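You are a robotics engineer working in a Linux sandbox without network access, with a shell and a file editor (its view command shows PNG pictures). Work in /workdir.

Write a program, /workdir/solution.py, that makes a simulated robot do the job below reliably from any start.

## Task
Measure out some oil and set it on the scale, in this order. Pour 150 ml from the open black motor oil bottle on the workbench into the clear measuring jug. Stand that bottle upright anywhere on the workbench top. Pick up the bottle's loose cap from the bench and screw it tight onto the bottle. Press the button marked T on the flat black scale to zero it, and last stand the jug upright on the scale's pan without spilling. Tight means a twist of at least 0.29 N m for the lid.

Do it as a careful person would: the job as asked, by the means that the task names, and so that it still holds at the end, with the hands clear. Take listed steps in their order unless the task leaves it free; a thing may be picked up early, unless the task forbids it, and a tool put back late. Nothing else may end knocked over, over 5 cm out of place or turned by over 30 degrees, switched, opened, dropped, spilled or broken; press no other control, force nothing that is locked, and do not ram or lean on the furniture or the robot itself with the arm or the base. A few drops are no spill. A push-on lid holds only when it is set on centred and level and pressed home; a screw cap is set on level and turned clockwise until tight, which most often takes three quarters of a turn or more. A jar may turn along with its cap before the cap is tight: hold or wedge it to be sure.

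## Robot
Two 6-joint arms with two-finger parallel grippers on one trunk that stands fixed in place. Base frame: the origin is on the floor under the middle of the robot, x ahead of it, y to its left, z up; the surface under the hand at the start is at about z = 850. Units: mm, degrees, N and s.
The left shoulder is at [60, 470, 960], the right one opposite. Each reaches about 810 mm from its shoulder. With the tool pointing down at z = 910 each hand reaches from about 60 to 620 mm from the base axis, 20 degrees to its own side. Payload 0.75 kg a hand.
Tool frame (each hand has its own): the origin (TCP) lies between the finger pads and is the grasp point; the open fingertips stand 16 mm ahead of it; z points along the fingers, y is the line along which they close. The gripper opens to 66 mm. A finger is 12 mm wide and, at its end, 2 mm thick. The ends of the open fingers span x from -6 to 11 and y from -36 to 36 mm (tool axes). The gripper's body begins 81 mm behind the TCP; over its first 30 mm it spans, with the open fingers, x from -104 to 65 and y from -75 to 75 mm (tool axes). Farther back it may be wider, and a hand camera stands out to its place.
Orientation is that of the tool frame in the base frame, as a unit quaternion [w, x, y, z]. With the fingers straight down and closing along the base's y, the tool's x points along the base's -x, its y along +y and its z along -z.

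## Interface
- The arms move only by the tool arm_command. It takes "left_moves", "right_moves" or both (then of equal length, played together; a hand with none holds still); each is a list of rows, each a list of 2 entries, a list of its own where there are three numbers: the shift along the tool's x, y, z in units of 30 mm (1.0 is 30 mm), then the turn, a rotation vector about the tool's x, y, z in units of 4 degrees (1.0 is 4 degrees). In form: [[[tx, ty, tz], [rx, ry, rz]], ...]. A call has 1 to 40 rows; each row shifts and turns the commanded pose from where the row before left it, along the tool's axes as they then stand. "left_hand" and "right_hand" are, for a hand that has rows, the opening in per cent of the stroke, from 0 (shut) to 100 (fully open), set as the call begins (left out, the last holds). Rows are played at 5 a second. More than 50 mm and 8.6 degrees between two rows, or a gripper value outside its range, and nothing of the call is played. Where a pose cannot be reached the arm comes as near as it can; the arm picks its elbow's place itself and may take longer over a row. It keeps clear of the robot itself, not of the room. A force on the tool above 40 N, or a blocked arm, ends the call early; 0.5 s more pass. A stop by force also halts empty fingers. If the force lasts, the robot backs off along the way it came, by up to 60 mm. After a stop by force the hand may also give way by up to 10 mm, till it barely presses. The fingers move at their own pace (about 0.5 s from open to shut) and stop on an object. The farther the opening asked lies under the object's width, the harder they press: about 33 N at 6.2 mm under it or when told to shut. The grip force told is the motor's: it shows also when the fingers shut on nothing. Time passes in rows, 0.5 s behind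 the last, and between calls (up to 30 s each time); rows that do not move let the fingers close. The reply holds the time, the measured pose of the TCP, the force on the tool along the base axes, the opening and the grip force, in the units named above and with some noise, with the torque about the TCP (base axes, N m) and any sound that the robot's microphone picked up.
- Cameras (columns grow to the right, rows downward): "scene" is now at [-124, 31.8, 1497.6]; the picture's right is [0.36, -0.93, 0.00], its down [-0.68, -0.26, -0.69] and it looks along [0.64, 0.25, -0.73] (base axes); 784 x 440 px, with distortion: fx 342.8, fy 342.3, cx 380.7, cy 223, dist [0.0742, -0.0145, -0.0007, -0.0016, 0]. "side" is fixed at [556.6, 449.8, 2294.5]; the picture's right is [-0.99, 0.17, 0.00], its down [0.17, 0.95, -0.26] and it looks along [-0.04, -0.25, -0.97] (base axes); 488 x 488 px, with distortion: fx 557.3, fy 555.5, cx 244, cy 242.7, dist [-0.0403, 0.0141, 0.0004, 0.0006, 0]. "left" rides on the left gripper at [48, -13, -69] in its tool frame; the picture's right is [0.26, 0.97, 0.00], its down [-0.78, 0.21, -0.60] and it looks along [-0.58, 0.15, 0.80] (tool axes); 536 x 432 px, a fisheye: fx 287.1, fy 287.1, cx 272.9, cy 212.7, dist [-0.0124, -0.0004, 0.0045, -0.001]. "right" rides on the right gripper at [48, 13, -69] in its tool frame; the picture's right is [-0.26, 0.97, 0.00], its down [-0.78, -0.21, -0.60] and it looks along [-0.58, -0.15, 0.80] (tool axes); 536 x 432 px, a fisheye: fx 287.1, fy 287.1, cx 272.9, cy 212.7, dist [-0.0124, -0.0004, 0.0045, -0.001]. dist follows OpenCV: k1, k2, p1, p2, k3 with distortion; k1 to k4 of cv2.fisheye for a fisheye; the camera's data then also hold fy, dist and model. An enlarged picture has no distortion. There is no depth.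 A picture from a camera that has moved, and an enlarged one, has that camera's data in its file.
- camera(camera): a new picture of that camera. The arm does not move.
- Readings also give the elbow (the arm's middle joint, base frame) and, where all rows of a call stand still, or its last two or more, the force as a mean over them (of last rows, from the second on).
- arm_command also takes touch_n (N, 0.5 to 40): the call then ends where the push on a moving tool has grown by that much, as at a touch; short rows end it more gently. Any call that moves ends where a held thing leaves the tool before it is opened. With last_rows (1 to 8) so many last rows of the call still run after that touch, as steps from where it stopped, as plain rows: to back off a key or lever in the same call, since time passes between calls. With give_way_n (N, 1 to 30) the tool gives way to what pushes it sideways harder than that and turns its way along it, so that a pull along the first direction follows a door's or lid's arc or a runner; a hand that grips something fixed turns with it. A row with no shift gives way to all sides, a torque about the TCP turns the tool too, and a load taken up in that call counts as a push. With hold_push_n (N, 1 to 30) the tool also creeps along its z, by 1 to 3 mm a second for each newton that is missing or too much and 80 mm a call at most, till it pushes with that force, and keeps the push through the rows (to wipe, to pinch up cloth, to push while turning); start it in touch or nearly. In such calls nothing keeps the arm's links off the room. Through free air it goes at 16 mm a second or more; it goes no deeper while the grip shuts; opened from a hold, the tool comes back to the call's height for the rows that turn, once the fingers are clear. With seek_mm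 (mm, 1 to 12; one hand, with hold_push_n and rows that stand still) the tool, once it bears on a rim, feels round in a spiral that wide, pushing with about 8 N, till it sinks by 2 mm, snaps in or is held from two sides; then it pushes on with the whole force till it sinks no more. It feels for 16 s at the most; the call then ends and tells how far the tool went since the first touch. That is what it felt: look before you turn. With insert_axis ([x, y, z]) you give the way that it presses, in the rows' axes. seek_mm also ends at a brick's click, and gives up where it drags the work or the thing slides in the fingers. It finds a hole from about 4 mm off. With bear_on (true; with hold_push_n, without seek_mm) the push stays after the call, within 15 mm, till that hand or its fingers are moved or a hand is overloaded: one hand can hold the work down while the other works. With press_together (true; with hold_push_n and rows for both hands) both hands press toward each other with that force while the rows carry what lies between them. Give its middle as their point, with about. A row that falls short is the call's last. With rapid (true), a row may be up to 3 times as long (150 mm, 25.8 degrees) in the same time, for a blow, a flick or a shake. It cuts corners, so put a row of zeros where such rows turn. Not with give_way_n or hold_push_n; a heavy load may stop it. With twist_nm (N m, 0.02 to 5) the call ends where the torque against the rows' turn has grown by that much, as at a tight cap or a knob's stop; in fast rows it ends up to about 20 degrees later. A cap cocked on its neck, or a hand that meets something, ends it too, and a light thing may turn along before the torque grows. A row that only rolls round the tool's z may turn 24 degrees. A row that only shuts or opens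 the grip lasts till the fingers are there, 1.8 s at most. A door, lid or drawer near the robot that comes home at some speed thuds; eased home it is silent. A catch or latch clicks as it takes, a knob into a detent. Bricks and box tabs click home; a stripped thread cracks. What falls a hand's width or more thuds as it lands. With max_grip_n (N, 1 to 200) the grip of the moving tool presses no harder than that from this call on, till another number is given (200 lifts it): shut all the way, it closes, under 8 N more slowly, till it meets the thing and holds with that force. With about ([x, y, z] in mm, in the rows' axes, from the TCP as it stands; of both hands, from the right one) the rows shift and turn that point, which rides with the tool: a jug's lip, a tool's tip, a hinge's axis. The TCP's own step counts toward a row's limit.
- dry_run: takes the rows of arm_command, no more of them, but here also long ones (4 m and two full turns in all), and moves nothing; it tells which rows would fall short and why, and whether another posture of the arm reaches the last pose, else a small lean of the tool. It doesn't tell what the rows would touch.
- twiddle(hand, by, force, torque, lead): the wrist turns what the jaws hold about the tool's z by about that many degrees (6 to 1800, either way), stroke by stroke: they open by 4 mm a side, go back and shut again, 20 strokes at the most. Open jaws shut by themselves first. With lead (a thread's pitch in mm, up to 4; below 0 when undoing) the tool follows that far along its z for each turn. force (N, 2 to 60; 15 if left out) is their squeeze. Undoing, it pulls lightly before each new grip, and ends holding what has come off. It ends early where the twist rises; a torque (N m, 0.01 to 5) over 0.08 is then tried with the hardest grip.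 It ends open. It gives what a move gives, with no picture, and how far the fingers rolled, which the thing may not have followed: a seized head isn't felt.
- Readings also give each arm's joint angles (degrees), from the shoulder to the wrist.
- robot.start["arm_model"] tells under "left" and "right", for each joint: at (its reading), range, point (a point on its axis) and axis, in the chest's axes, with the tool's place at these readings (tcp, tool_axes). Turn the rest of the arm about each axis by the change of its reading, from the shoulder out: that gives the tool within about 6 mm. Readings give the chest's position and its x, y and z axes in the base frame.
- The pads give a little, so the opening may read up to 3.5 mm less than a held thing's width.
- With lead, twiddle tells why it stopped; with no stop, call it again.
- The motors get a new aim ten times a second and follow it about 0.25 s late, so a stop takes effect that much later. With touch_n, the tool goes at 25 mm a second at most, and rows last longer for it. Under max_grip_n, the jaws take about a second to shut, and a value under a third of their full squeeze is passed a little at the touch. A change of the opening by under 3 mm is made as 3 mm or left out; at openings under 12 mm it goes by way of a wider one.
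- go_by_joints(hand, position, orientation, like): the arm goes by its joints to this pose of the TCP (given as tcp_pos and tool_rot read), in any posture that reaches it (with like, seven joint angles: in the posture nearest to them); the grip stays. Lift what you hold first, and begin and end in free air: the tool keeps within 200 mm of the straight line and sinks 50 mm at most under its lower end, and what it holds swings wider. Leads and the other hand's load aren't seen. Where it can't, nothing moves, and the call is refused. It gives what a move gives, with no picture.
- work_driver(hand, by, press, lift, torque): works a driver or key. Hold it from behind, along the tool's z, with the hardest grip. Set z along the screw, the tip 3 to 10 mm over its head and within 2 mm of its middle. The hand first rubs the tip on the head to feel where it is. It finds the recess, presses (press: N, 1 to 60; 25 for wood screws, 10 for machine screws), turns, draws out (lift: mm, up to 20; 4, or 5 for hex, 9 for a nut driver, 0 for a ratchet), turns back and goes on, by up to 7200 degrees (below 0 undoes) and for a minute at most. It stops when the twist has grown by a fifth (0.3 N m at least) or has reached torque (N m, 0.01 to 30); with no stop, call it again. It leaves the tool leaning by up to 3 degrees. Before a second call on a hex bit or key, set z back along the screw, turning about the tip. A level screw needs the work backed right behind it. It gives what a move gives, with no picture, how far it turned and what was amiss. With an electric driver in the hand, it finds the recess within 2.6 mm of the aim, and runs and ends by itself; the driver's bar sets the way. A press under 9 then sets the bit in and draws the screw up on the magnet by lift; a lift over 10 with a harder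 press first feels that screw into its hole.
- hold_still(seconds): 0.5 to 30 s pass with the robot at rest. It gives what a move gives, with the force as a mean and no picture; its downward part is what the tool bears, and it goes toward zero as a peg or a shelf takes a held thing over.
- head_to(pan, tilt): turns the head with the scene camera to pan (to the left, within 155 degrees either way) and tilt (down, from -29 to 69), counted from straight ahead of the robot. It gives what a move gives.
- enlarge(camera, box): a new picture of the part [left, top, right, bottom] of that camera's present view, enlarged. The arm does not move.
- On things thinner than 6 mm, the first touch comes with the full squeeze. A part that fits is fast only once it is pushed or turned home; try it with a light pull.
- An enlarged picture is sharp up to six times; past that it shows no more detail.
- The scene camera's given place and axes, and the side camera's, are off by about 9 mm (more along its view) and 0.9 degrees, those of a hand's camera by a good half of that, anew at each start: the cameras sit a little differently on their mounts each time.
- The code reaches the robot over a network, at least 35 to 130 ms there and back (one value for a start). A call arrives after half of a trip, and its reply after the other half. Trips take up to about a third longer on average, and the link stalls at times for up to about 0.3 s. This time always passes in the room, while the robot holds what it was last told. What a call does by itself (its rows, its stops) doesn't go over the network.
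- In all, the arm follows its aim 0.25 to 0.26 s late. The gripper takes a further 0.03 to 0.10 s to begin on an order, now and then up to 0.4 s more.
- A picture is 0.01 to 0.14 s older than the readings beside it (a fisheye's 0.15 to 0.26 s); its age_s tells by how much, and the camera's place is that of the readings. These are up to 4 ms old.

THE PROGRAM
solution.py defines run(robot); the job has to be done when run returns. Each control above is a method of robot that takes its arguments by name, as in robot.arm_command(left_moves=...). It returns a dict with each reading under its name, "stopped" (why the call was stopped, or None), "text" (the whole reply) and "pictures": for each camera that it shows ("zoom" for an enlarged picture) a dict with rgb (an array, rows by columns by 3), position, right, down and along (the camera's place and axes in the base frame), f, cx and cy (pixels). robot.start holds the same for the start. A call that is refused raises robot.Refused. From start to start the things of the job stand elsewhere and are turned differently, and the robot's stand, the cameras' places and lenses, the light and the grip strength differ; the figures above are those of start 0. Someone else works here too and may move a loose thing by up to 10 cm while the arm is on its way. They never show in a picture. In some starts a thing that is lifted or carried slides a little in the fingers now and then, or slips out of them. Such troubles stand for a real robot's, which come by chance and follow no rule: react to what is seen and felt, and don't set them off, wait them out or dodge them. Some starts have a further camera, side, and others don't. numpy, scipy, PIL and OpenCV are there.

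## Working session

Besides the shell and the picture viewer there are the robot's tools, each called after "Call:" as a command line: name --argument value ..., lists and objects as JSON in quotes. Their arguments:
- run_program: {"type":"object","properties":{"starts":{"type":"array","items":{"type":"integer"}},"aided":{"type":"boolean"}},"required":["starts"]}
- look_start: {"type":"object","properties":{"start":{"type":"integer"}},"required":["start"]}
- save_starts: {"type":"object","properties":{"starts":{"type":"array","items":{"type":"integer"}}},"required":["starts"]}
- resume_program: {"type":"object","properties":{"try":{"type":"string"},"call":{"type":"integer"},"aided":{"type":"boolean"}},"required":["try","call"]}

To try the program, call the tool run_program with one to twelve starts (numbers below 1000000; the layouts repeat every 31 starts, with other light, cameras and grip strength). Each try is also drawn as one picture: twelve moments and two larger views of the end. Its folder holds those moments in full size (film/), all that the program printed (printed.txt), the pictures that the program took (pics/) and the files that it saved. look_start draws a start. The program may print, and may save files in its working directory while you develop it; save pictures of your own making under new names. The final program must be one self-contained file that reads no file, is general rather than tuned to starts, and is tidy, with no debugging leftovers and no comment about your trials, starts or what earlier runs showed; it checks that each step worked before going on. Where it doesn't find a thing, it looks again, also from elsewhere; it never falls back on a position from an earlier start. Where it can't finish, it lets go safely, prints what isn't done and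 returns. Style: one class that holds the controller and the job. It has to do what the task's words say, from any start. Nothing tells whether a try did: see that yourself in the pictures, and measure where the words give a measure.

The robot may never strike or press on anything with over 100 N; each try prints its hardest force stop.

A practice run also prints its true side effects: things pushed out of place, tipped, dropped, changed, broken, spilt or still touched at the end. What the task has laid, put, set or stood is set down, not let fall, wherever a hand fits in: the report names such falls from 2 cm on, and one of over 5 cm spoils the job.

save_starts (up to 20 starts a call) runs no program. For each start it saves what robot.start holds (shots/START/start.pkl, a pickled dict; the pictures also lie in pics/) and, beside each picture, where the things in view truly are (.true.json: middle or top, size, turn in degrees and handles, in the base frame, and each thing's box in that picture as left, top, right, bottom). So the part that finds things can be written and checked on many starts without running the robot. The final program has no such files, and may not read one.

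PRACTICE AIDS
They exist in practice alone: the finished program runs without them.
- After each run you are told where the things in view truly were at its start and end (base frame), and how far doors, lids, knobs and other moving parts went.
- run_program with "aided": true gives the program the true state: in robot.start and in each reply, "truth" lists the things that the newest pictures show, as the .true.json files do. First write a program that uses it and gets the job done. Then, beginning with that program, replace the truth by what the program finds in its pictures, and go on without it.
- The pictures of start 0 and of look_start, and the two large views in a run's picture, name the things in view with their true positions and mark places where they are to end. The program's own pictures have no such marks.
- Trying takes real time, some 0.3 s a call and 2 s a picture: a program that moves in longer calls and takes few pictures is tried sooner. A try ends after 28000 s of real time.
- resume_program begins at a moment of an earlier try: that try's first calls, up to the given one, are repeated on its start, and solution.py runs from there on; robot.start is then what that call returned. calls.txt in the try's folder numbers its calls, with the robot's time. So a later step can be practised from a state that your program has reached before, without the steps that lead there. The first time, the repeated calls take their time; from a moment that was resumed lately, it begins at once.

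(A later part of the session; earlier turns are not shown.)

```bash
cd /workdir && cat src/50_control.py src/55_world.py
```

```text
class OilJob:
    """The robot's controller and the job."""

    def __init__(self, robot):
        self.robot = robot
        self.state = dict(robot.start)
        self.arms = {hand: arm_of(robot.start, hand) for hand in HANDS}
        self.errors = {hand: np.zeros(17) for hand in HANDS}
        self.loads = {hand: np.zeros(6) for hand in HANDS}
        self.head_error = np.zeros(6)
        self.matched = []
        self.overview = self.tiles = self.grid = self.chart = self.chart_error = None
        self.strip, self.fixtures, self.things, self.models = None, [], {}, dict(THINGS)
        self.held = {}
        self.empty_jug, self.oil_ml, self.poured = None, 0.0, False

    # ------------------------------------------------------------ readings and moves

    def call(self, name, **arguments):
        reply = getattr(self.robot, name)(**arguments)
        self.state.update(reply)
        return reply

    def joints(self, hand):
        return np.array(self.state[hand + "_joint angles"], float)[JOINTS]

    def read_pose(self, hand):
        w, x, y, z = self.state[hand + "_tool_rot"]
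        return (np.array(self.state[hand + "_tcp_pos"], float),
                Rotation.from_quat([x, y, z, w]).as_matrix())

    def pose(self, hand):
        """Where the tool truly is."""
        return corrected(self.arms[hand], self.joints(hand), self.errors[hand],
                         self.read_pose(hand))

    def torques(self, hand):
        return joint_torques(self.arms[hand], self.joints(hand),
                             self.state[hand + "_contact_force"], self.state[hand + "_moment"])

    def aim(self, hand, pose, like):
        """The joint readings at which the tool truly has this pose, or nearly, at full stretch."""
        arm, errors = self.arms[hand], self.errors[hand]
        place, axes = relative(arm_foot(arm, errors), pose)
        reach = place - axes[:, 2] * arm["tool"] - arm["shoulder"]
        beyond = np.clip(np.linalg.norm(reach) + 8 - arm["upper"] - arm["fore"], 0, 25)
        joints = arm_joints(arm, (place - beyond * unit(reach), axes), like)
        if joints is None:
            raise RuntimeError(f"a pose is out of the {hand} arm's reach")
        return joints - errors[:6]

    def joint_path(self, hand, poses, speed, spin):
        """Joint readings, a row apart, from here through true poses at mm and degrees a second."""
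        here = self.pose(hand)
        path = [self.aim(hand, here, self.joints(hand))]
        for pose in poses:
            distance, angle = gap(here, pose)
            count = int(max(1, np.ceil(5 * distance / speed), np.ceil(5 * angle / spin)))
            for i in range(1, count + 1):
                path.append(self.aim(hand, blend(here, pose, i / count), path[-1]))
            here = pose

    def rows_for(self, hand, commands):
        """The rows that lead from the first of these commanded joint angles through the others."""
        rows, poses = [], [arm_chain(self.arms[hand], joints)[2:] for joints in commands]
        for before, after in zip(poses, poses[1:]):
            distance, angle = gap(before, after)
            stops = [blend(before, after, share)
                     for share in np.linspace(0, 1, int(max(distance / 48, angle / 8.3)) + 2)]
            rows += [[(shift / 30).tolist(), (turn_vector(axes) / 4).tolist()]
                     for shift, axes in map(relative, stops, stops[1:])]
        return rows

    def note_sliding(self, hand, travel):
        """Learn what the joints bear apart from friction, from those that have just slid."""
        friction = joint_friction(self.arms[hand], self.joints(hand))
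        self.loads[hand] = np.where(np.abs(travel) > 0.8, self.torques(hand)
                                    + np.sign(travel) * friction, self.loads[hand])

    def play(self, hand, rows, **options):
        """Play rows; returns why they were stopped, or None."""
        for first in range(0, len(rows), 40):
            reply = self.call("arm_command", **{hand + "_moves": rows[first:first + 40]}, **options)
            if hand in self.held and ("left the tool" in (reply["stopped"] or "") or
                                      reply[hand + "_opening"] < GRIPS[self.held[hand][0]][1][0]):
                raise RuntimeError(f"the {self.held.pop(hand)[0]} slipped from the hand")
            if reply["stopped"]:
                return reply["stopped"]
        return None

    def lead(self, hand, path, push):
        """Play a joint path, leading each joint by its friction and by a downward push."""
        arm, torque, travel = self.arms[hand], self.torques(hand), np.zeros(6)
        friction = joint_friction(arm, path[0])
        load = np.clip(self.loads[hand], torque - friction, torque + friction)
        commands = [path[0] - GIVE * torque]
        for joints, step in zip(path[1:], np.diff(path, axis=0)):
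            friction = joint_friction(arm, joints)
            torque = np.clip(torque - 20 * friction * step, load - friction, load + friction)
            travel = np.where(travel * step > 0, travel + step, step)
            commands.append(joints - GIVE * torque)
        commands -= np.outer(np.linspace(0, push, len(path)),
                             GIVE * joint_torques(arm, path[-1], UP, 0 * UP))
        stopped = self.play(hand, self.rows_for(hand, commands))
        self.note_sliding(hand, travel * (np.abs(self.joints(hand) - path[-1]) < 0.6))
        return stopped

    def move(self, hand, *poses, speed=120.0, spin=30.0, push=0.0):
        """Move through true poses; returns why that was stopped, or None.

        In an arm that is nearly straight, friction alone can read as too much force. So there the
        move goes on after a stop, as long as it makes headway.
        """
        path, stalls = self.joint_path(hand, poses, speed, spin), 0
        while (stopped := self.lead(hand, path, push)) and self.joints(hand)[2] < 56:
            passed = int(np.abs(path[:-1] - self.joints(hand)).max(1).argmin())
            stalls = 0 if passed else stalls + 1
            if stalls > 2:
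                break
            path = np.vstack([self.joints(hand), path[passed + 1:]])
        return stopped

    def roll(self, hand, angle, step, **options):
        """Turn the wrist's last joint alone, by up to this many degrees a row."""
        count = int(np.ceil(abs(angle) / step))
        return self.play(hand, [[[0.0, 0.0, 0.0], [0.0, 0.0, angle / count / 4]]
                                for _ in range(count)], **options)

    def relax(self, hand):
        """Stop pressing on what the hand touches, and stay there."""
        self.play(hand, self.rows_for(hand, self.joints(hand) - GIVE * np.linspace(
            self.torques(hand), self.loads[hand], 4)))

    def settle(self, hand, pose, within):
        """Take up what the joints' friction has left of a move."""
        for _ in range(5):
            distance, angle = gap(self.pose(hand), pose)
            if (distance < within and angle < 0.5 * within) or self.move(hand, pose, speed=40.0):
                return

    def go(self, hand, *poses, within=2.5, **pace):
        """Move through free air and come to rest at the last pose."""
        stopped = self.move(hand, *poses, **pace)
        if stopped:
            raise RuntimeError(f"the {hand} arm was stopped on its way: {stopped}")
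        self.settle(hand, poses[-1], within)

    def set_joints(self, hand, joints, splits=3):
        """Go to these joint readings, by way of higher postures between if that is refused."""
        arm, before = self.arms[hand], self.joints(hand)
        position, axes = arm_chain(arm, joints)[2:]
        x, y, z, w = Rotation.from_matrix(axes).as_quat().tolist()
        try:
            reply = self.call("go_by_joints", hand=hand, position=position.tolist(),
                              orientation=[w, x, y, z], like=np.insert(joints, 2, 0.0).tolist())
        except self.robot.Refused:
            if not splits:
                raise
            halfway = (before + joints) / 2
            halfway[1] = min(before[1], joints[1])
            while arm_chain(arm, halfway)[2][2] < SAFE_Z + 25 and halfway[1] > -45:
                halfway[1] -= 2
            for stop in (halfway, joints):
                self.set_joints(hand, stop, splits - 1)
            return
        if reply["stopped"]:
            raise RuntimeError(f"the {hand} arm was stopped on its way: {reply['stopped']}")
        self.note_sliding(hand, self.joints(hand) - before)

    def swing(self, hand, pose):
        """Go to a pose by the joints, high over the bench, into the unflipped wrist posture."""
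        self.set_joints(hand, self.aim(hand, pose, None))

    def grip(self, hand, opening, rows=4, **options):
        """Set the opening in mm; returns the opening that the fingers got to."""
        self.play(hand, [STILL] * rows, **{hand + "_hand": min(100.0, opening / 0.66)}, **options)
        return self.state[hand + "_opening"]

    def polar_pose(self, hand, outward, radius, z, heading=0.0, lean=0.0, roll=0.0):
        """A pose given from the shoulder; angles count toward the arm's own side."""
        shoulder = self.arms[hand]["shoulder"]
        side = np.sign(shoulder[1])
        return (at_height(shoulder + level(side * outward) * radius, z),
                tool_axes(side * (outward + heading), lean, side * roll))

    def park(self, hand):
        self.swing(hand, self.polar_pose(hand, 35, 260, BENCH_Z + 350))

    # ------------------------------------------------------------ pictures

    def look(self):
        """A new overview from the head camera."""
        self.overview = camera_of(self.call("camera", camera="scene")["pictures"]["scene"])
        return shifted(self.overview, self.head_error)

    def enlarge_raw(self, pixel, half):
        rows, columns = self.overview["rgb"].shape[:2]
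        wide = half * columns / rows
        u, v = np.clip(pixel[0], wide, columns - wide), np.clip(pixel[1], half, rows - half)
        box = [int(round(x)) for x in (u - wide, v - half, u + wide, v + half)]
        return camera_of(self.call("enlarge", camera="scene", box=box)["pictures"]["zoom"])

    def enlarge(self, points, margin=10):
        """An enlarged picture from the head camera that holds these points."""
        uv = project(shifted(self.overview, self.head_error), np.reshape(points, (-1, 3)))
        low, high = uv.min(0), uv.max(0)
        rows, columns = self.overview["rgb"].shape[:2]
        half = max((high - low) * [rows / columns, 1]) / 2 + margin
        half = np.clip(half, rows / 12, rows / 2)
        return shifted(self.enlarge_raw((low + high) / 2, half), self.head_error)

    def hand_picture(self, hand):
        self.call("hold_still", seconds=0.5)
        return camera_of(self.call("camera", camera=hand)["pictures"][hand])

    def hand_view(self, hand, raw):
        return hand_camera(self.arms[hand], self.joints(hand), self.errors[hand], raw)

    # ------------------------------------------------------------ calibration

    def chart_bench(self):
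        """Photograph the blue strip of the bench and keep the pattern of its paint."""
        coarse = level_grid((150, 800), (-700, 800), BENCH_Z, 5.0)
        image, seen = drape([self.look()], coarse)
        blue = blueness(blur(image, 1.0))
        paint = (blue > 0.4 * np.percentile(blue[seen], 90)) & seen
        paint = cv2.morphologyEx(paint.astype(np.uint8), cv2.MORPH_OPEN, disc(13))
        if paint.sum() < 2000:
            raise RuntimeError("the workbench is not in view")
        middle = np.median(coarse[paint > 0][:, 0])
        self.tiles = [self.enlarge_raw(project(self.overview, [middle, y, BENCH_Z]), 66)
                      for y in (330, 100, -130, -360, -590, 560)]
        self.grid = level_grid((middle - 220, middle + 220), (-720, 720), BENCH_Z)
        self.draw_chart()

    def draw_chart(self):
        tiles = [shifted(tile, self.head_error) for tile in self.tiles]
        self.chart = paint_pattern(*drape(tiles, self.grid))[0]
        self.chart_error = self.head_error.copy()

    def match_picture(self, hand, raw):
        """Match a hand picture to the bench's chart and keep the matches for the calibration."""
        cam = self.hand_view(hand, raw)
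        near = np.abs(self.grid[0, :, 1] - cam["p"][1]) < 520
        found = register(cam, self.grid[:, near], np.ascontiguousarray(self.chart[:, near]))
        if found is None:
            return False
        sights, targets = found
        head = shifted(self.overview, self.chart_error)
        self.matched.append({"hand": hand, "joints": self.joints(hand), "cam": raw,
                             "sights": sights, "head": unit(targets - head["p"]) @ head["R"],
                             "weights": match_weights(cam, sights, targets)})
        return True

    def match_misfit(self, match, head_error, errors):
        head = shifted(self.overview, head_error)
        cam = hand_camera(self.arms[match["hand"]], match["joints"], errors, match["cam"])
        targets = meet_level(head["p"], match["head"] @ head["R"].T, BENCH_Z)
        return match["weights"] @ bench_misfit(cam, match["sights"], targets)

    def solve_calibration(self):
        """Fit the head camera's, the joints' and the mounts' errors to all matches."""
        arm_spread = [0.8, 0.8, 0.8, 2.5, 2, 2.5, 4, 4, 3, 0.3, 0.3, 5, 5, 6, 0.4, 0.4, 0.4]
        spread = np.r_[9, 9, 9, 0.7, 0.7, 0.7, arm_spread, arm_spread]
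        place = {"left": np.s_[6:23], "right": np.s_[23:40]}

        def parts(x):
            return [self.match_misfit(m, x[:6], x[place[m["hand"]]]) for m in self.matched]

        x = np.r_[self.head_error, self.errors["left"], self.errors["right"]]
        while self.matched:
            x = least_squares(lambda x: np.concatenate(parts(x) + [x / spread]), x,
                              x_scale=spread, max_nfev=12).x
            badness = [np.sqrt(np.mean(part ** 2)) for part in parts(x)]
            if max(badness) < 2.0:
                break
            del self.matched[int(np.argmax(badness))]
        self.head_error = x[:6]
        self.errors = {hand: x[place[hand]] for hand in HANDS}

    def calibrate(self):
        """Let both hand cameras see the bench from several postures, high above the things."""
        self.call("head_to", pan=6.0, tilt=47.0)
        for hand in HANDS:
            self.park(hand)
        self.chart_bench()
        postures = [(-35, 350, 0, 0, 0), (-35, 370, 0, 0, 85), (-30, 400, 0, 0, -85),
                    (-50, 470, -10, 25, 0), (-25, 330, -55, 35, 0), (-35, 520, 0, 80, 150),
                    (-5, 400, 0, 10, 140), (-45, 430, 35, 35, -120), (-15, 450, -35, 70, -140)]
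        for hand in HANDS:
            for outward, radius, heading, lean, roll in postures:
                z = BENCH_Z + 290 + 0.7 * lean
                self.swing(hand, self.polar_pose(hand, outward, radius, z, heading, lean, roll))
                self.match_picture(hand, self.hand_picture(hand))
            self.park(hand)
        self.solve_calibration()
        for hand in HANDS:
            if sum(match["hand"] == hand for match in self.matched) < 4:
                raise RuntimeError(f"the {hand} hand camera could not be matched to the bench")
        self.draw_chart()

    # ------------------------------------------------------------ the things on the bench

    def survey_bench(self):
        """Find the front and back of the blue strip, the clutter behind it and the vice."""
        cam = self.look()
        grid = level_grid((100, 850), (-450, 900), BENCH_Z, 3.0)
        image, seen = drape([cam], grid)
        blue = blueness(blur(image, 1.0))
        share = ((blue > 0.4 * np.percentile(blue[seen], 90)) & seen).mean(1)
        sums = np.r_[0, np.cumsum(share)]
        rows = np.arange(10, len(share) - 100)
        filled = (sums[rows + 100] - sums[rows]) / 100
        sudden = (sums[rows + 10] - 2 * sums[rows] + sums[rows - 10]) / 10
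        back = float(grid[rows[np.argmax(filled + 0.3 * sudden)], 0, 0])
        self.strip = (back - 265, back)
        self.fixtures = [(standing([back, 0]), (15, 900, 2000, 0, 75, 0)),
                         (standing([back, 0]), (150, 900, 2000, 0, 450, 0))]
        red = (redness(image)[..., 0] > 0.2) & seen & (grid[..., 0] < back)
        red = cv2.morphologyEx(red.astype(np.uint8), cv2.MORPH_OPEN, disc(3))
        count, labels, stats, _ = cv2.connectedComponentsWithStats(red)
        for label in range(1, count):
            if stats[label, cv2.CC_STAT_AREA] > 1000:
                spots = grid[labels == label]
                edge = spots[:, 1].min()
                far = spots[spots[:, 1] < edge + 25, 0].max()
                self.fixtures += [(standing([far, edge + 200]), (-170, 5, 200, 0, 22, 0)),
                                  (standing([far, edge + 200]), (-330, 5, 175, 0, 95, 0))]

    def zoom_on(self, name, pose, margin=10):
        """An enlarged picture of a thing, with the points of the arms and the bottle before it."""
        cam = self.enlarge(placed(pose, thing_points(name)), margin)
        parts = [self.swept(hand, [self.joints(hand) + self.errors[hand][:6]],
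                            hand_points(self.state[hand + "_opening"])) for hand in HANDS]
        bottle = self.bottle_pose()
        if name != "bottle" and bottle is not None and np.ptp(
                [bottle[0][:2], pose[0][:2]], axis=0).max() > 20:
            parts.append(placed(bottle, thing_points("bottle")))
        blockers = np.concatenate(parts)
        return dict(cam, blockers=blockers[in_view(cam, project(cam, blockers), -20)])

    def bottle_pose(self):
        for hand, (name, _) in self.held.items():
            if name == "bottle":
                return self.held_pose(hand)
        return self.things.get("bottle")

    def look_nearby(self, name, offsets=()):
        known = self.things[name]
        return refit(self.models[name], self.zoom_on(name, known), known, offsets)

    def look_again(self, name):
        """Refit a thing from the head; None if it is not seen where it was."""
        pose, fit = self.look_nearby(name)
        return pose if fit >= 0.9 and gap(pose, self.things[name])[0] < 9 else None

    def search_with_head(self, name):
        x_range = (self.strip[0] - 10, self.strip[1] + 40)
        guesses = search(self.look(), self.models[name], x_range, (-600, 700), 5.0, 4)
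        return [locate(self.models[name], self.zoom_on(name, guess), guess) for guess in guesses]

    def search_with_hand(self, name, hand, outward):
        self.swing(hand, self.polar_pose(hand, outward, 400, BENCH_Z + 290))
        cam = self.hand_view(hand, self.hand_picture(hand))
        self.park(hand)
        x_range, y = (self.strip[0] - 10, self.strip[1] + 40), cam["p"][1]
        guesses = search(cam, self.models[name], x_range, (y - 250, y + 250), 4.0, 4)
        return [locate(self.models[name], cam, guess) for guess in guesses]

    def find(self, name):
        """Find a thing: near its last place, else from the head, or else from the hands."""
        fits = [self.look_nearby(name, ring(7) + ring(14))] if name in self.things else []
        pose = best_of(fits, 1.25)
        looks = [lambda: self.search_with_head(name)] * 2
        looks += [lambda h=hand, o=outward: self.search_with_hand(name, h, o)
                  for hand in HANDS if hand not in self.held for outward in (-50, -20, 10)]
        while pose is None:
            if not looks:
                raise RuntimeError(f"the {name} was not found")
            fits += looks.pop(0)()
            pose = best_of(fits, FOUND[name])
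        self.things[name] = pose
        return pose

    def refresh(self, *names):
        """Bring standing things up to date as far as the head sees them; gives those that moved."""
        before = dict(self.things)
        for name in names:
            self.things[name] = (self.look_again(name) or best_of(self.search_with_head(name), 1.0)
                                 or before[name])
        return [name for name in names if gap(self.things[name], before[name])[0] > 15]

    def expect_in_place(self, *names):
        if moved := self.refresh(*names):
            raise RuntimeError(f"the {moved[0]} has been moved")

    def look_down_at(self, name, hand):
        """Make sure of a thing that a hand is over, and refit it from that hand if it can."""
        from_head = self.look_again(name)
        known = from_head or self.things[name]
        pose, fit = refit(self.models[name], self.hand_view(hand, self.hand_picture(hand)), known)
        if fit < (0.8 if from_head else 1.0) or gap(pose, known)[0] > 7:
            pose = from_head
        if pose is None:
            raise RuntimeError(f"the {name} is no longer where it was")
        self.things[name] = pose
        return pose

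    def room(self, points, ignore=()):
        """The least distance from these points to the bench, its fixtures and the things."""
        blocks = self.fixtures + [(pose, solid) for name, pose in self.things.items()
                                  if name not in ignore for solid in SOLIDS[name]]
        gaps = [solid_distance(pose, solid, points).min() for pose, solid in blocks]
        return min(gaps + ([] if "bench" in ignore else [points[:, 2].min() - BENCH_Z]))
```

```bash
cd /workdir && cat src/57_plan.py src/60_handling.py
```

```text
    # ------------------------------------------------------------ thinking moves through

    @contextlib.contextmanager
    def supposing(self, **places):
        """Think for a while as if things stood in other places."""
        present, self.things = self.things, {**self.things, **places}
        try:
            yield
        finally:
            self.things = present

    def follow(self, hand, poses, joints):
        """The joint angles along straight moves through poses, or None where they break off."""
        arm, path = self.arms[hand], [joints]
        here = arm_chain(arm, joints)[2:]
        for pose in poses:
            distance, angle = gap(here, pose)
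            count = int(max(distance / 25, angle / 8)) + 1
            for i in range(1, count + 1):
                joints = arm_joints(arm, blend(here, pose, i / count), path[-1])
                if joints is None or np.abs(joints - path[-1]).max() > 45:
                    return None
                path.append(joints)
            here = pose

    def ease(self, hand, path):
        """How well joint angles keep from their ends and from a straight wrist; 1 is enough."""
        if path is None:
            return -9.0
        low, high = self.arms[hand]["range"].T
        return float(min((path - low).min() / 10, (high - path).min() / 10,
                         (np.abs(path[:, 4]).min() - 8) / 10, (160 - path[:, 2].max()) / 10,
                         (path[:, 2].min() - 15) / 15))

    def swept(self, hand, path, tool_points):
        """Points of the forearm and of what rides on the tool, along joint angles."""
        parts = []
        for joints in path:
            elbow, wrist, *tool = arm_chain(self.arms[hand], joints)
            side = unit(np.cross(wrist - elbow, UP))
            under = unit(np.cross(wrist - elbow, side))
            parts += [placed(tool, tool_points)]
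            parts += [np.linspace(elbow, wrist, 16) + 38 * v for v in (side, -side, under, -under)]
        return np.concatenate(parts)

    def rate(self, hand, path, tool_points, ignore=()):
        """Rate a path by its joints and its distance from things; 1 is enough."""
        ease = self.ease(hand, path)
        if ease < 0.5:
            return ease
        return min(ease, self.room(self.swept(hand, path, tool_points), ignore) / 15)

    def rate_sight(self, path):
        """Rate how well the pouring arm keeps out of the head's view of the oil; 1 is enough."""
        eye = self.overview["p"]
        oil = meet_level(eye, self.things["jug"][0] + 15 * UP - eye, BENCH_Z)
        hidden = meet_level(eye, self.swept("left", path, HAND_WITH_BOTTLE) - eye, BENCH_Z)
        return (np.linalg.norm(hidden - oil, axis=1).min() - 55) / 15

    def pour_ways(self):
        """The ways to tip the bottle over the jug, rated and with the best first."""
        rated = []
        for lift in (0, 55, 125):
            for heading in (-40, -25, -55, -10, -70):
                way = self.things["jug"][0], heading, lift
                poses = [compose(pour_pose(way, tilt), SIDE_GRASP) for tilt in (0, 30, 55, 80, 110)]
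                joints = arm_joints(self.arms["left"], poses[0])
                if joints is not None and joints[4] < 0:
                    path = self.follow("left", poses, joints)
                    rating = self.rate("left", path, HAND_WITH_BOTTLE, ["bottle"])
                    if rating > 0:
                        rated.append((min(rating, self.rate_sight(path[len(path) // 2:])), way))
        return sorted(rated, key=lambda entry: -min(entry[0], 1.0))

    def choose_way(self, ways, joints):
        """The best of the ways for a bottle that is held at these joint angles, with its rating."""
        best = -9.0, None
        for rating, way in ways:
            if min(rating, 1.0) > max(best[0], 0.3):
                start = compose(pour_pose(way, 0), SIDE_GRASP)
                place, axes = arm_chain(self.arms["left"], joints)[2:]
                path = self.follow("left", [(at_height(place, start[0][2]), axes), start], joints)
                rating = min(rating, self.rate("left", path, HAND_WITH_BOTTLE, ["bottle"]))
                if rating > best[0] and path is not None and path[-1, 4] < 0:
                    best = rating, way
        return best

    def rate_side_grasp(self, bottle, ways):
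        """Rate taking a bottle that stands like this from the side and pouring from it."""
        grasp = compose(bottle, SIDE_GRASP)
        joints = arm_joints(self.arms["left"], raised(grasp, 170))
        if joints is None or abs(joints[3]) > 50 or joints[4] > 0:
            return -9.0
        down = self.follow("left", [grasp, raised(grasp, 40)], joints)
        rating = self.rate("left", down, OPEN_HAND, ["bottle"])
        return rating if rating < 0.5 else min(rating, self.choose_way(ways, down[-1])[0])

    def rate_place(self, bottle):
        """Rate a place for the bottle by the room that it leaves and by the reach to its mouth."""
        points = placed(bottle, thing_points("bottle"))
        reach = np.linalg.norm((bottle[0] - self.arms["left"]["shoulder"])[:2])
        rating = min(self.room(points, ["bottle", "bench"]) / 25, (490 - reach) / 20,
                     (points[:, 0].min() - self.strip[0]) / 10)
        if "cap" not in self.things:
            return rating
        from_cap = np.linalg.norm((points - self.things["cap"][0])[:, :2], axis=1).min()
        return min(rating, from_cap / 70)

    def rate_hold(self, bottle):
        """Rate a place for capping, where the right hand has to hold the bottle from the side."""
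        rating = self.rate_place(bottle)
        grasp = compose(bottle, HOLD_GRASP)
        joints = arm_joints(self.arms["right"], raised(grasp, 135))
        if joints is None or rating < 0.5:
            return min(rating, 0.0)
        path = self.follow("right", [grasp], joints)
        return min(rating, self.rate("right", path, OPEN_HAND, ["bottle"]))

    def bottle_places(self):
        """Poses of the bottle that point at the left shoulder, rated and with the best first."""
        shoulder = self.arms["left"]["shoulder"]
        poses = [standing(shoulder + level(angle) * reach, angle + askew)
                 for askew in (0, -12, 12) for reach in (440, 420, 460, 400)
                 for angle in range(-70, 25, 3)]
        return sorted([(min(self.rate_place(pose), 1.5), pose) for pose in poses],
                      key=lambda entry: -round(entry[0], 1))

    def place_for_pouring(self, ways):
        """A pose from which the bottle can be poured and in which its cap can be set on."""
        for pose in either_way(self.things["bottle"]):
            if min(self.rate_place(pose), self.rate_side_grasp(pose, ways)) >= 0.8:
                return pose
        best = 0.4, None
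        for rating, pose in self.bottle_places():
            if min(rating, 0.95) > best[0]:
                best = max(best, (min(rating, self.rate_side_grasp(pose, ways)), pose),
                           key=lambda entry: entry[0])
        return best[1]

    def place_clear_of(self, name):
        """A pose of the bottle in which its cap can be set on, well away from another thing."""
        poses = [pose for pose in [self.things["bottle"]] if self.rate_place(pose) >= 0.4]
        poses += [pose for rating, pose in self.bottle_places() if rating >= 0.7]
        return max(poses, key=lambda pose: min(gap(pose, self.things[name])[0], 220), default=None)

    def place_for_tightening(self):
        """A pose of the bottle that both hands reach and that leaves the jug its way to the pan."""
        left, right = (self.arms[hand]["shoulder"] for hand in HANDS)
        spots = [left + level(angle) * reach for reach in (440, 455, 468, 415, 390, 365)
                 for angle in range(-66, -24, 2)]
        poses = [standing(spot, bearing(spot - right) + askew)
                 for askew in (0, 15, -15, 30, -30, 45) for spot in spots]
        rated = [(self.rate_hold(pose) + 0.7, pose) for pose in either_way(self.things["bottle"])]
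        rated += [(min(self.rate_hold(pose), 1.3), pose) for pose in poses]
        for rating, pose in sorted(rated, key=lambda entry: -round(entry[0], 1))[:6]:
            with self.supposing(bottle=pose):
                if self.rate_hold(pose) >= 0.65 and self.jug_choice([self.pan()]) is not None:
                    return pose
        return None

    def pan(self):
        return placed(self.things["scale"], PAN)

    def radial(self, hand, pose):
        """The heading from a shoulder to a standing thing, in that thing's axes."""
        return bearing(pose[0] - self.arms[hand]["shoulder"]) - heading_of(pose)

    def way_down(self, hand, pose, ignore=(), tool_points=OPEN_HAND):
        """The best way down to a pose from above all things: rating, top pose and end joints."""
        arm, best = self.arms[hand], (-9.0, None, None)
        inward = unit(at_height(arm["shoulder"] - pose[0], 0))
        for back in (0, 40, 80, 120, 170):
            top = at_height(pose[0] + back * inward, max(SAFE_Z, pose[0][2])), pose[1]
            joints = arm_joints(arm, top)
            path = None if joints is None else self.follow(hand, [pose], joints)
            rating = self.rate(hand, path, tool_points, ignore)
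            if rating > best[0] + 0.1:
                best = rating, top, path[-1]
            if rating >= 1.2:
                break
        return best

    def rate_grasp(self, name, hand, grasp, stops):
        """Rate coming down on a thing, taking it through these poses and leaving it at the last."""
        poses = [compose(pose, grasp) for pose in
                 (raised(stops[0], HOVER), *stops, raised(stops[-1], HOVER))]
        joints = arm_joints(self.arms[hand], poses[0])
        path = None if joints is None else self.follow(hand, poses[1:], joints)
        rating = self.rate(hand, path, OPEN_HAND, [name, "bench", "scale"])
        if rating < 0.6:
            return rating
        return min(rating, (path[:, 2].min() - 8) / 36, self.way_down(hand, poses[0], [name])[0])

    def choose_grasp(self, name, options):
        """The first good one, or else the best, of options made of a hand, a grasp and a goal."""
        @functools.cache
        def route(x, y, z, heading):
            goal = standing([x, y], heading, z)
            return [goal] if name == "cap" else [start, *self.carry_path(name, goal), goal]

        start, best = self.things[name], (0.6, None)
        for hand, grasp, goal in options:
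            rating = self.rate_grasp(name, hand, grasp, [start])
            if goal is not None and rating > best[0]:
                stops = route(*goal[0], heading_of(goal))
                rating = min(rating, self.rate_grasp(name, hand, grasp, stops))
            best = max(best, (rating, (hand, grasp, goal)), key=lambda entry: entry[0])
            if best[0] >= 1.2:
                break
        return best[1]

    def carry_path(self, name, goal):
        """Poses that take a standing thing to a goal as low as the things between them allow."""
        start, best = self.things[name], (-np.inf, None)
        across = np.cross(UP, unit(goal[0] - start[0] + 1e-6))
        for lift, aside in itertools.product((LIFT, 46, 80, 125, 170), (0, 50, -50, 100, -100)):
            middle = blend(start, goal, 0.5)
            top = max(start[0][2], goal[0][2]) + lift
            poses = [(at_height(place, top), axes) for place, axes in
                     (start, (middle[0] + aside * across, middle[1]), goal)]
            stops = [blend(a, b, share) for a, b in zip(poses, poses[1:])
                     for share in np.linspace(0, 1, 8)]
            rooms = [self.room(placed(pose, thing_points(name)), [name, "bench"]) for pose in stops]
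            spare = min(rooms) - min(18.0, rooms[0] - 2, rooms[-1] - 2)
            best = max(best, (spare, poses), key=lambda entry: entry[0])
            if spare >= 0:
                break
        return best[1]

    def free_spots(self, name, radius):
        """Places on the blue strip with this much room round them, the nearest to a thing first."""
        spots = level_grid((self.strip[0] + 35, self.strip[1] - 40), (-560, 650), BENCH_Z, 30.0)
        spots = [spot for spot in spots.reshape(-1, 3)
                 if self.room(spot + UP * np.c_[[15, 80, 140]], [name, "bench"]) > radius]
        return sorted(spots, key=lambda spot: np.linalg.norm(spot - self.things[name][0]))

    # ------------------------------------------------------------ taking and setting down

    def come_down(self, hand, pose, ignore=()):
        """Swing over a pose, high above the things, and go down to it."""
        rating, top, _ = self.way_down(hand, pose, ignore)
        if rating < 0.3:
            raise RuntimeError(f"the {hand} hand has no free way down")
        self.swing(hand, top)
        self.go(hand, pose, within=3.0)

    def rise(self, hand):
        """Go straight up as far as the arm can, and on to a height above all things."""
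        pose, joints = self.pose(hand), self.joints(hand)
        least = min(0.6, self.ease(hand, joints[None]) - 0.1)
        for clear in np.arange(SAFE_Z - pose[0][2], 10, -15):
            if self.ease(hand, self.follow(hand, [raised(pose, clear)], joints)) > least:
                self.move(hand, raised(pose, min(clear, 25)), speed=40.0)
                self.move(hand, raised(pose, clear), speed=80.0)
                break
        top = self.way_down(hand, self.pose(hand))[1]
        if top is not None and self.pose(hand)[0][2] < SAFE_Z - 15:
            self.move(hand, top)

    def descend(self, hand, goal, heights):
        """Come down on a pose in corrected stretches; the soft arm stays back where it is met."""
        def short_of(stop):
            off = self.pose(hand)[0] - stop[0]
            return max(np.linalg.norm(off[:2]), off[2], -off[2] / 2.5)

        for height in heights:
            stop = raised(goal, height)
            self.move(hand, stop, speed=40.0)
            if (1.5 if height == 0 else 3.0) < short_of(stop) < 9:
                self.move(hand, stop, speed=40.0)
            if short_of(stop) > 6:
                raise RuntimeError(f"something is in the {hand} hand's way")

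    def shut_on(self, name, hand, widths=None):
        """Shut the fingers on a thing, and check that they stop at its width."""
        least, most = widths or GRIPS[name][1]
        if not least < self.grip(hand, 0, 6) < most:
            raise RuntimeError(f"the fingers did not close on the {name} as they should")

    def take(self, name, hand, grasp):
        """Grip a standing thing from above, after a look at it from close by."""
        self.grip(hand, GRIPS[name][0], 1)
        self.come_down(hand, raised(compose(self.things[name], grasp), HOVER), [name])
        at = compose(self.look_down_at(name, hand), grasp)
        self.go(hand, raised(at, 35), speed=50.0, within=1.5)
        self.descend(hand, at, (23, 11, 0))
        self.shut_on(name, hand)
        self.held[hand] = name, relative(self.pose(hand), self.things[name])

    def held_pose(self, hand):
        return compose(self.pose(hand), self.held[hand][1])

    def holding_at(self, hand, pose):
        """The tool's pose that gives the held thing this pose."""
        return compose(pose, inverse(self.held[hand][1]))

    def check_held(self, hand):
        """See from the head how the held thing has slid or swivelled; returns how far it slid."""
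        (name, lie), tool = self.held[hand], self.pose(hand)
        cam = self.zoom_on(name, self.held_pose(hand), 14)
        edges = self.models[name]["edges"] @ lie[1].T
        edges[:, 0] += lie[0]
        down = unit(-UP @ tool[1] * [1, 0, 1])
        guesses = [nudged(tool, np.r_[drop * down, 0, swivel, 0])
                   for swivel in (0, 7, -7, 15, -15, 26, -26) for drop in range(0, 41, 8)]
        for count in (6, len(guesses)):
            pose, fit = fit_outline(cam, dict(THINGS[name], edges=edges), guesses[:count],
                                    [4, 1.5, 4, 1.5, 3, 1.5])
            if fit > 1.45:
                break
        if fit < 0.95:
            return 0.0
        self.held[hand] = name, relative(tool, compose(pose, lie))
        return gap(tool, pose)[0]

    def lift(self, hand):
        """Lift the thing just gripped clear of where it stands; returns how far it slid."""
        name, slid = self.held[hand][0], 0.0
        for _ in range(3):
            self.go(hand, self.holding_at(hand, raised(self.things[name], LIFT)), speed=40.0,
                    within=4.0)
            slid += self.check_held(hand)
            if self.held_pose(hand)[0][2] > self.things[name][0][2] + LIFT - 10:
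                return slid
        raise RuntimeError(f"the {name} did not come up with the hand")

    def pick_up(self, name, hand, take):
        """Take a thing and lift it; if it slides in the fingers, stand it again for a new grip."""
        for tries_left in (2, 1, 0):
            take()
            if name == "cap" or self.lift(hand) < 11 or not tries_left:
                return
            self.set_down(hand, self.things[name])
            self.rise(hand)

    def set_down(self, hand, goal):
        """Lower the held thing, which hangs over its goal, till the arm stays back, and let go."""
        name = self.held[hand][0]
        if name != "cap":
            self.check_held(hand)
        for aim in (8, 8, -4, -8, -12, -16, -20):
            self.move(hand, self.holding_at(hand, raised(goal, aim)), speed=25 if aim > 0 else 12)
            height = self.held_pose(hand)[0][2] - goal[0][2]
            if height > aim + (10 if aim > 0 else 3.5):
                break
        if height > 40:
            raise RuntimeError(f"the {name} could not be set down")
        self.things[name] = standing(self.held_pose(hand)[0], heading_of(goal), goal[0][2])
        self.let_go(hand)

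    def let_go(self, hand):
        self.relax(hand)
        self.grip(hand, 30 if self.state[hand + "_opening"] < 10 else 66)
        self.held.pop(hand, None)

    def carry(self, hand, goal):
        """Take the held thing upright to just over its goal: the cap over the top, others low."""
        name = self.held[hand][0]
        if name == "cap":
            self.rise(hand)
            self.come_down(hand, self.holding_at(hand, raised(goal, 20)), [name])
        else:
            self.go(hand, *[self.holding_at(hand, pose) for pose in self.carry_path(name, goal)],
                    speed=70.0, spin=20.0, within=6.0)

    def put_back(self, hand):
        """Stand the held thing where it was taken from, or near there if that place is taken."""
        name = self.held[hand][0]
        self.refresh(*[other for other in self.things if other != name])
        home = self.things[name]
        if self.room(placed(home, thing_points(name)), [name, "bench"]) < 3:
            home = standing(next(iter(self.free_spots(name, 75)), home[0]), heading_of(home))
        if name == "cap":
            self.carry(hand, home)
        else:
            self.check_held(hand)
            height = max(self.held_pose(hand)[0][2] - home[0][2], LIFT)
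            self.go(hand, *[self.holding_at(hand, raised(home, z)) for z in (height, LIFT)],
                    speed=70.0, spin=20.0, within=6.0)
        self.set_down(hand, home)

    def shift(self, name, choice):
        """Take a standing thing to another place with the chosen hand and grasp."""
        if choice is None:
            raise RuntimeError(f"the {name} is out of reach")
        hand, grasp, goal = choice
        self.pick_up(name, hand, lambda: self.take(name, hand, grasp))
        others = [other for other in self.things if other != name]
        self.expect_in_place(*others)
        self.carry(hand, goal)
        self.expect_in_place(*[other for other in others if gap(self.things[other], goal)[0] < 150])
        self.set_down(hand, goal)
        self.rise(hand)
        self.park(hand)
        self.find(name)

    def bottle_options(self, goal):
        """Hands, grips on the neck and goals for standing the bottle either way round at a goal."""
        bottle = self.things["bottle"]
        goals = sorted(either_way(goal), key=lambda end: gap(bottle, end)[1])
        return [(hand, grasp, end) for hand in HANDS
                for grasp in neck_grasps(self.radial(hand, bottle)) for end in goals]

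    def jug_choice(self, places):
        """A hand, a pinch and a goal for taking the jug to one of these places, or None."""
        jug, options = self.things["jug"], []
        for place, more, hand in itertools.product(places, (0, 40, -40), HANDS):
            swing = self.radial(hand, (place, jug[1])) - self.radial(hand, jug)
            goal = standing(place, heading_of(jug) + swing + more, place[2])
            if self.room(placed(goal, thing_points("jug")), ["jug", "bench", "scale"]) > 15:
                options += [(hand, grasp, goal) for grasp in rim_grasps(self.radial(hand, jug))]
        options.sort(key=lambda entry: -round(tilt_of(entry[1])))
        return self.choose_grasp("jug", options)

    def cap_choice(self):
        """How the left hand can take the cap from straight above, or None."""
        grasps = cap_grasps(self.radial("left", self.things["cap"]))
        return self.choose_grasp("cap", itertools.product(["left"], grasps, [None]))

    def cap_options(self):
        """Hands, grips and goals that take the cap to where it can be had from straight above."""
        def handy(goal):
            with self.supposing(cap=goal):
                return self.cap_choice() is not None

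        goals = filter(handy, map(standing, self.free_spots("cap", 60)))
        for goal in itertools.islice(goals, 12):
            for hand in HANDS:
                for grasp in cap_grasps(self.radial(hand, self.things["cap"]), (30, 45, 0)):
                    yield hand, grasp, goal

    def put_jug_at(self, places):
        """Shift the jug to one of these places, after moving the bottle if it hems the jug in."""
        choice = self.jug_choice(places)
        if choice is None and gap(self.things["bottle"], self.things["jug"])[0] < 200:
            self.put_bottle_at(self.place_clear_of("jug"))
            choice = self.jug_choice(places)
        self.shift("jug", choice)

    def put_jug_beside_scale(self, side):
        """Stand the jug to the scale's left (1) or right (-1), at the back, unless it is there."""
        place = at_height([self.strip[1] - 90, self.things["scale"][0][1] + side * 170], BENCH_Z)
        if np.linalg.norm(self.things["jug"][0] - place) > 30:
            self.put_jug_at([place, place + [-18, side * 12, 0]])

    def put_bottle_at(self, place):
        """Shift the bottle to a place unless it is there, and count its ends as they are there."""
        if place is None:
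            raise RuntimeError("there is no free place to work with the bottle")
        if gap(self.things["bottle"], place)[0] > 0:
            self.shift("bottle", self.choose_grasp("bottle", self.bottle_options(place)))
        self.things["bottle"] = min(either_way(self.things["bottle"]),
                                    key=lambda pose: gap(pose, place)[1])
```

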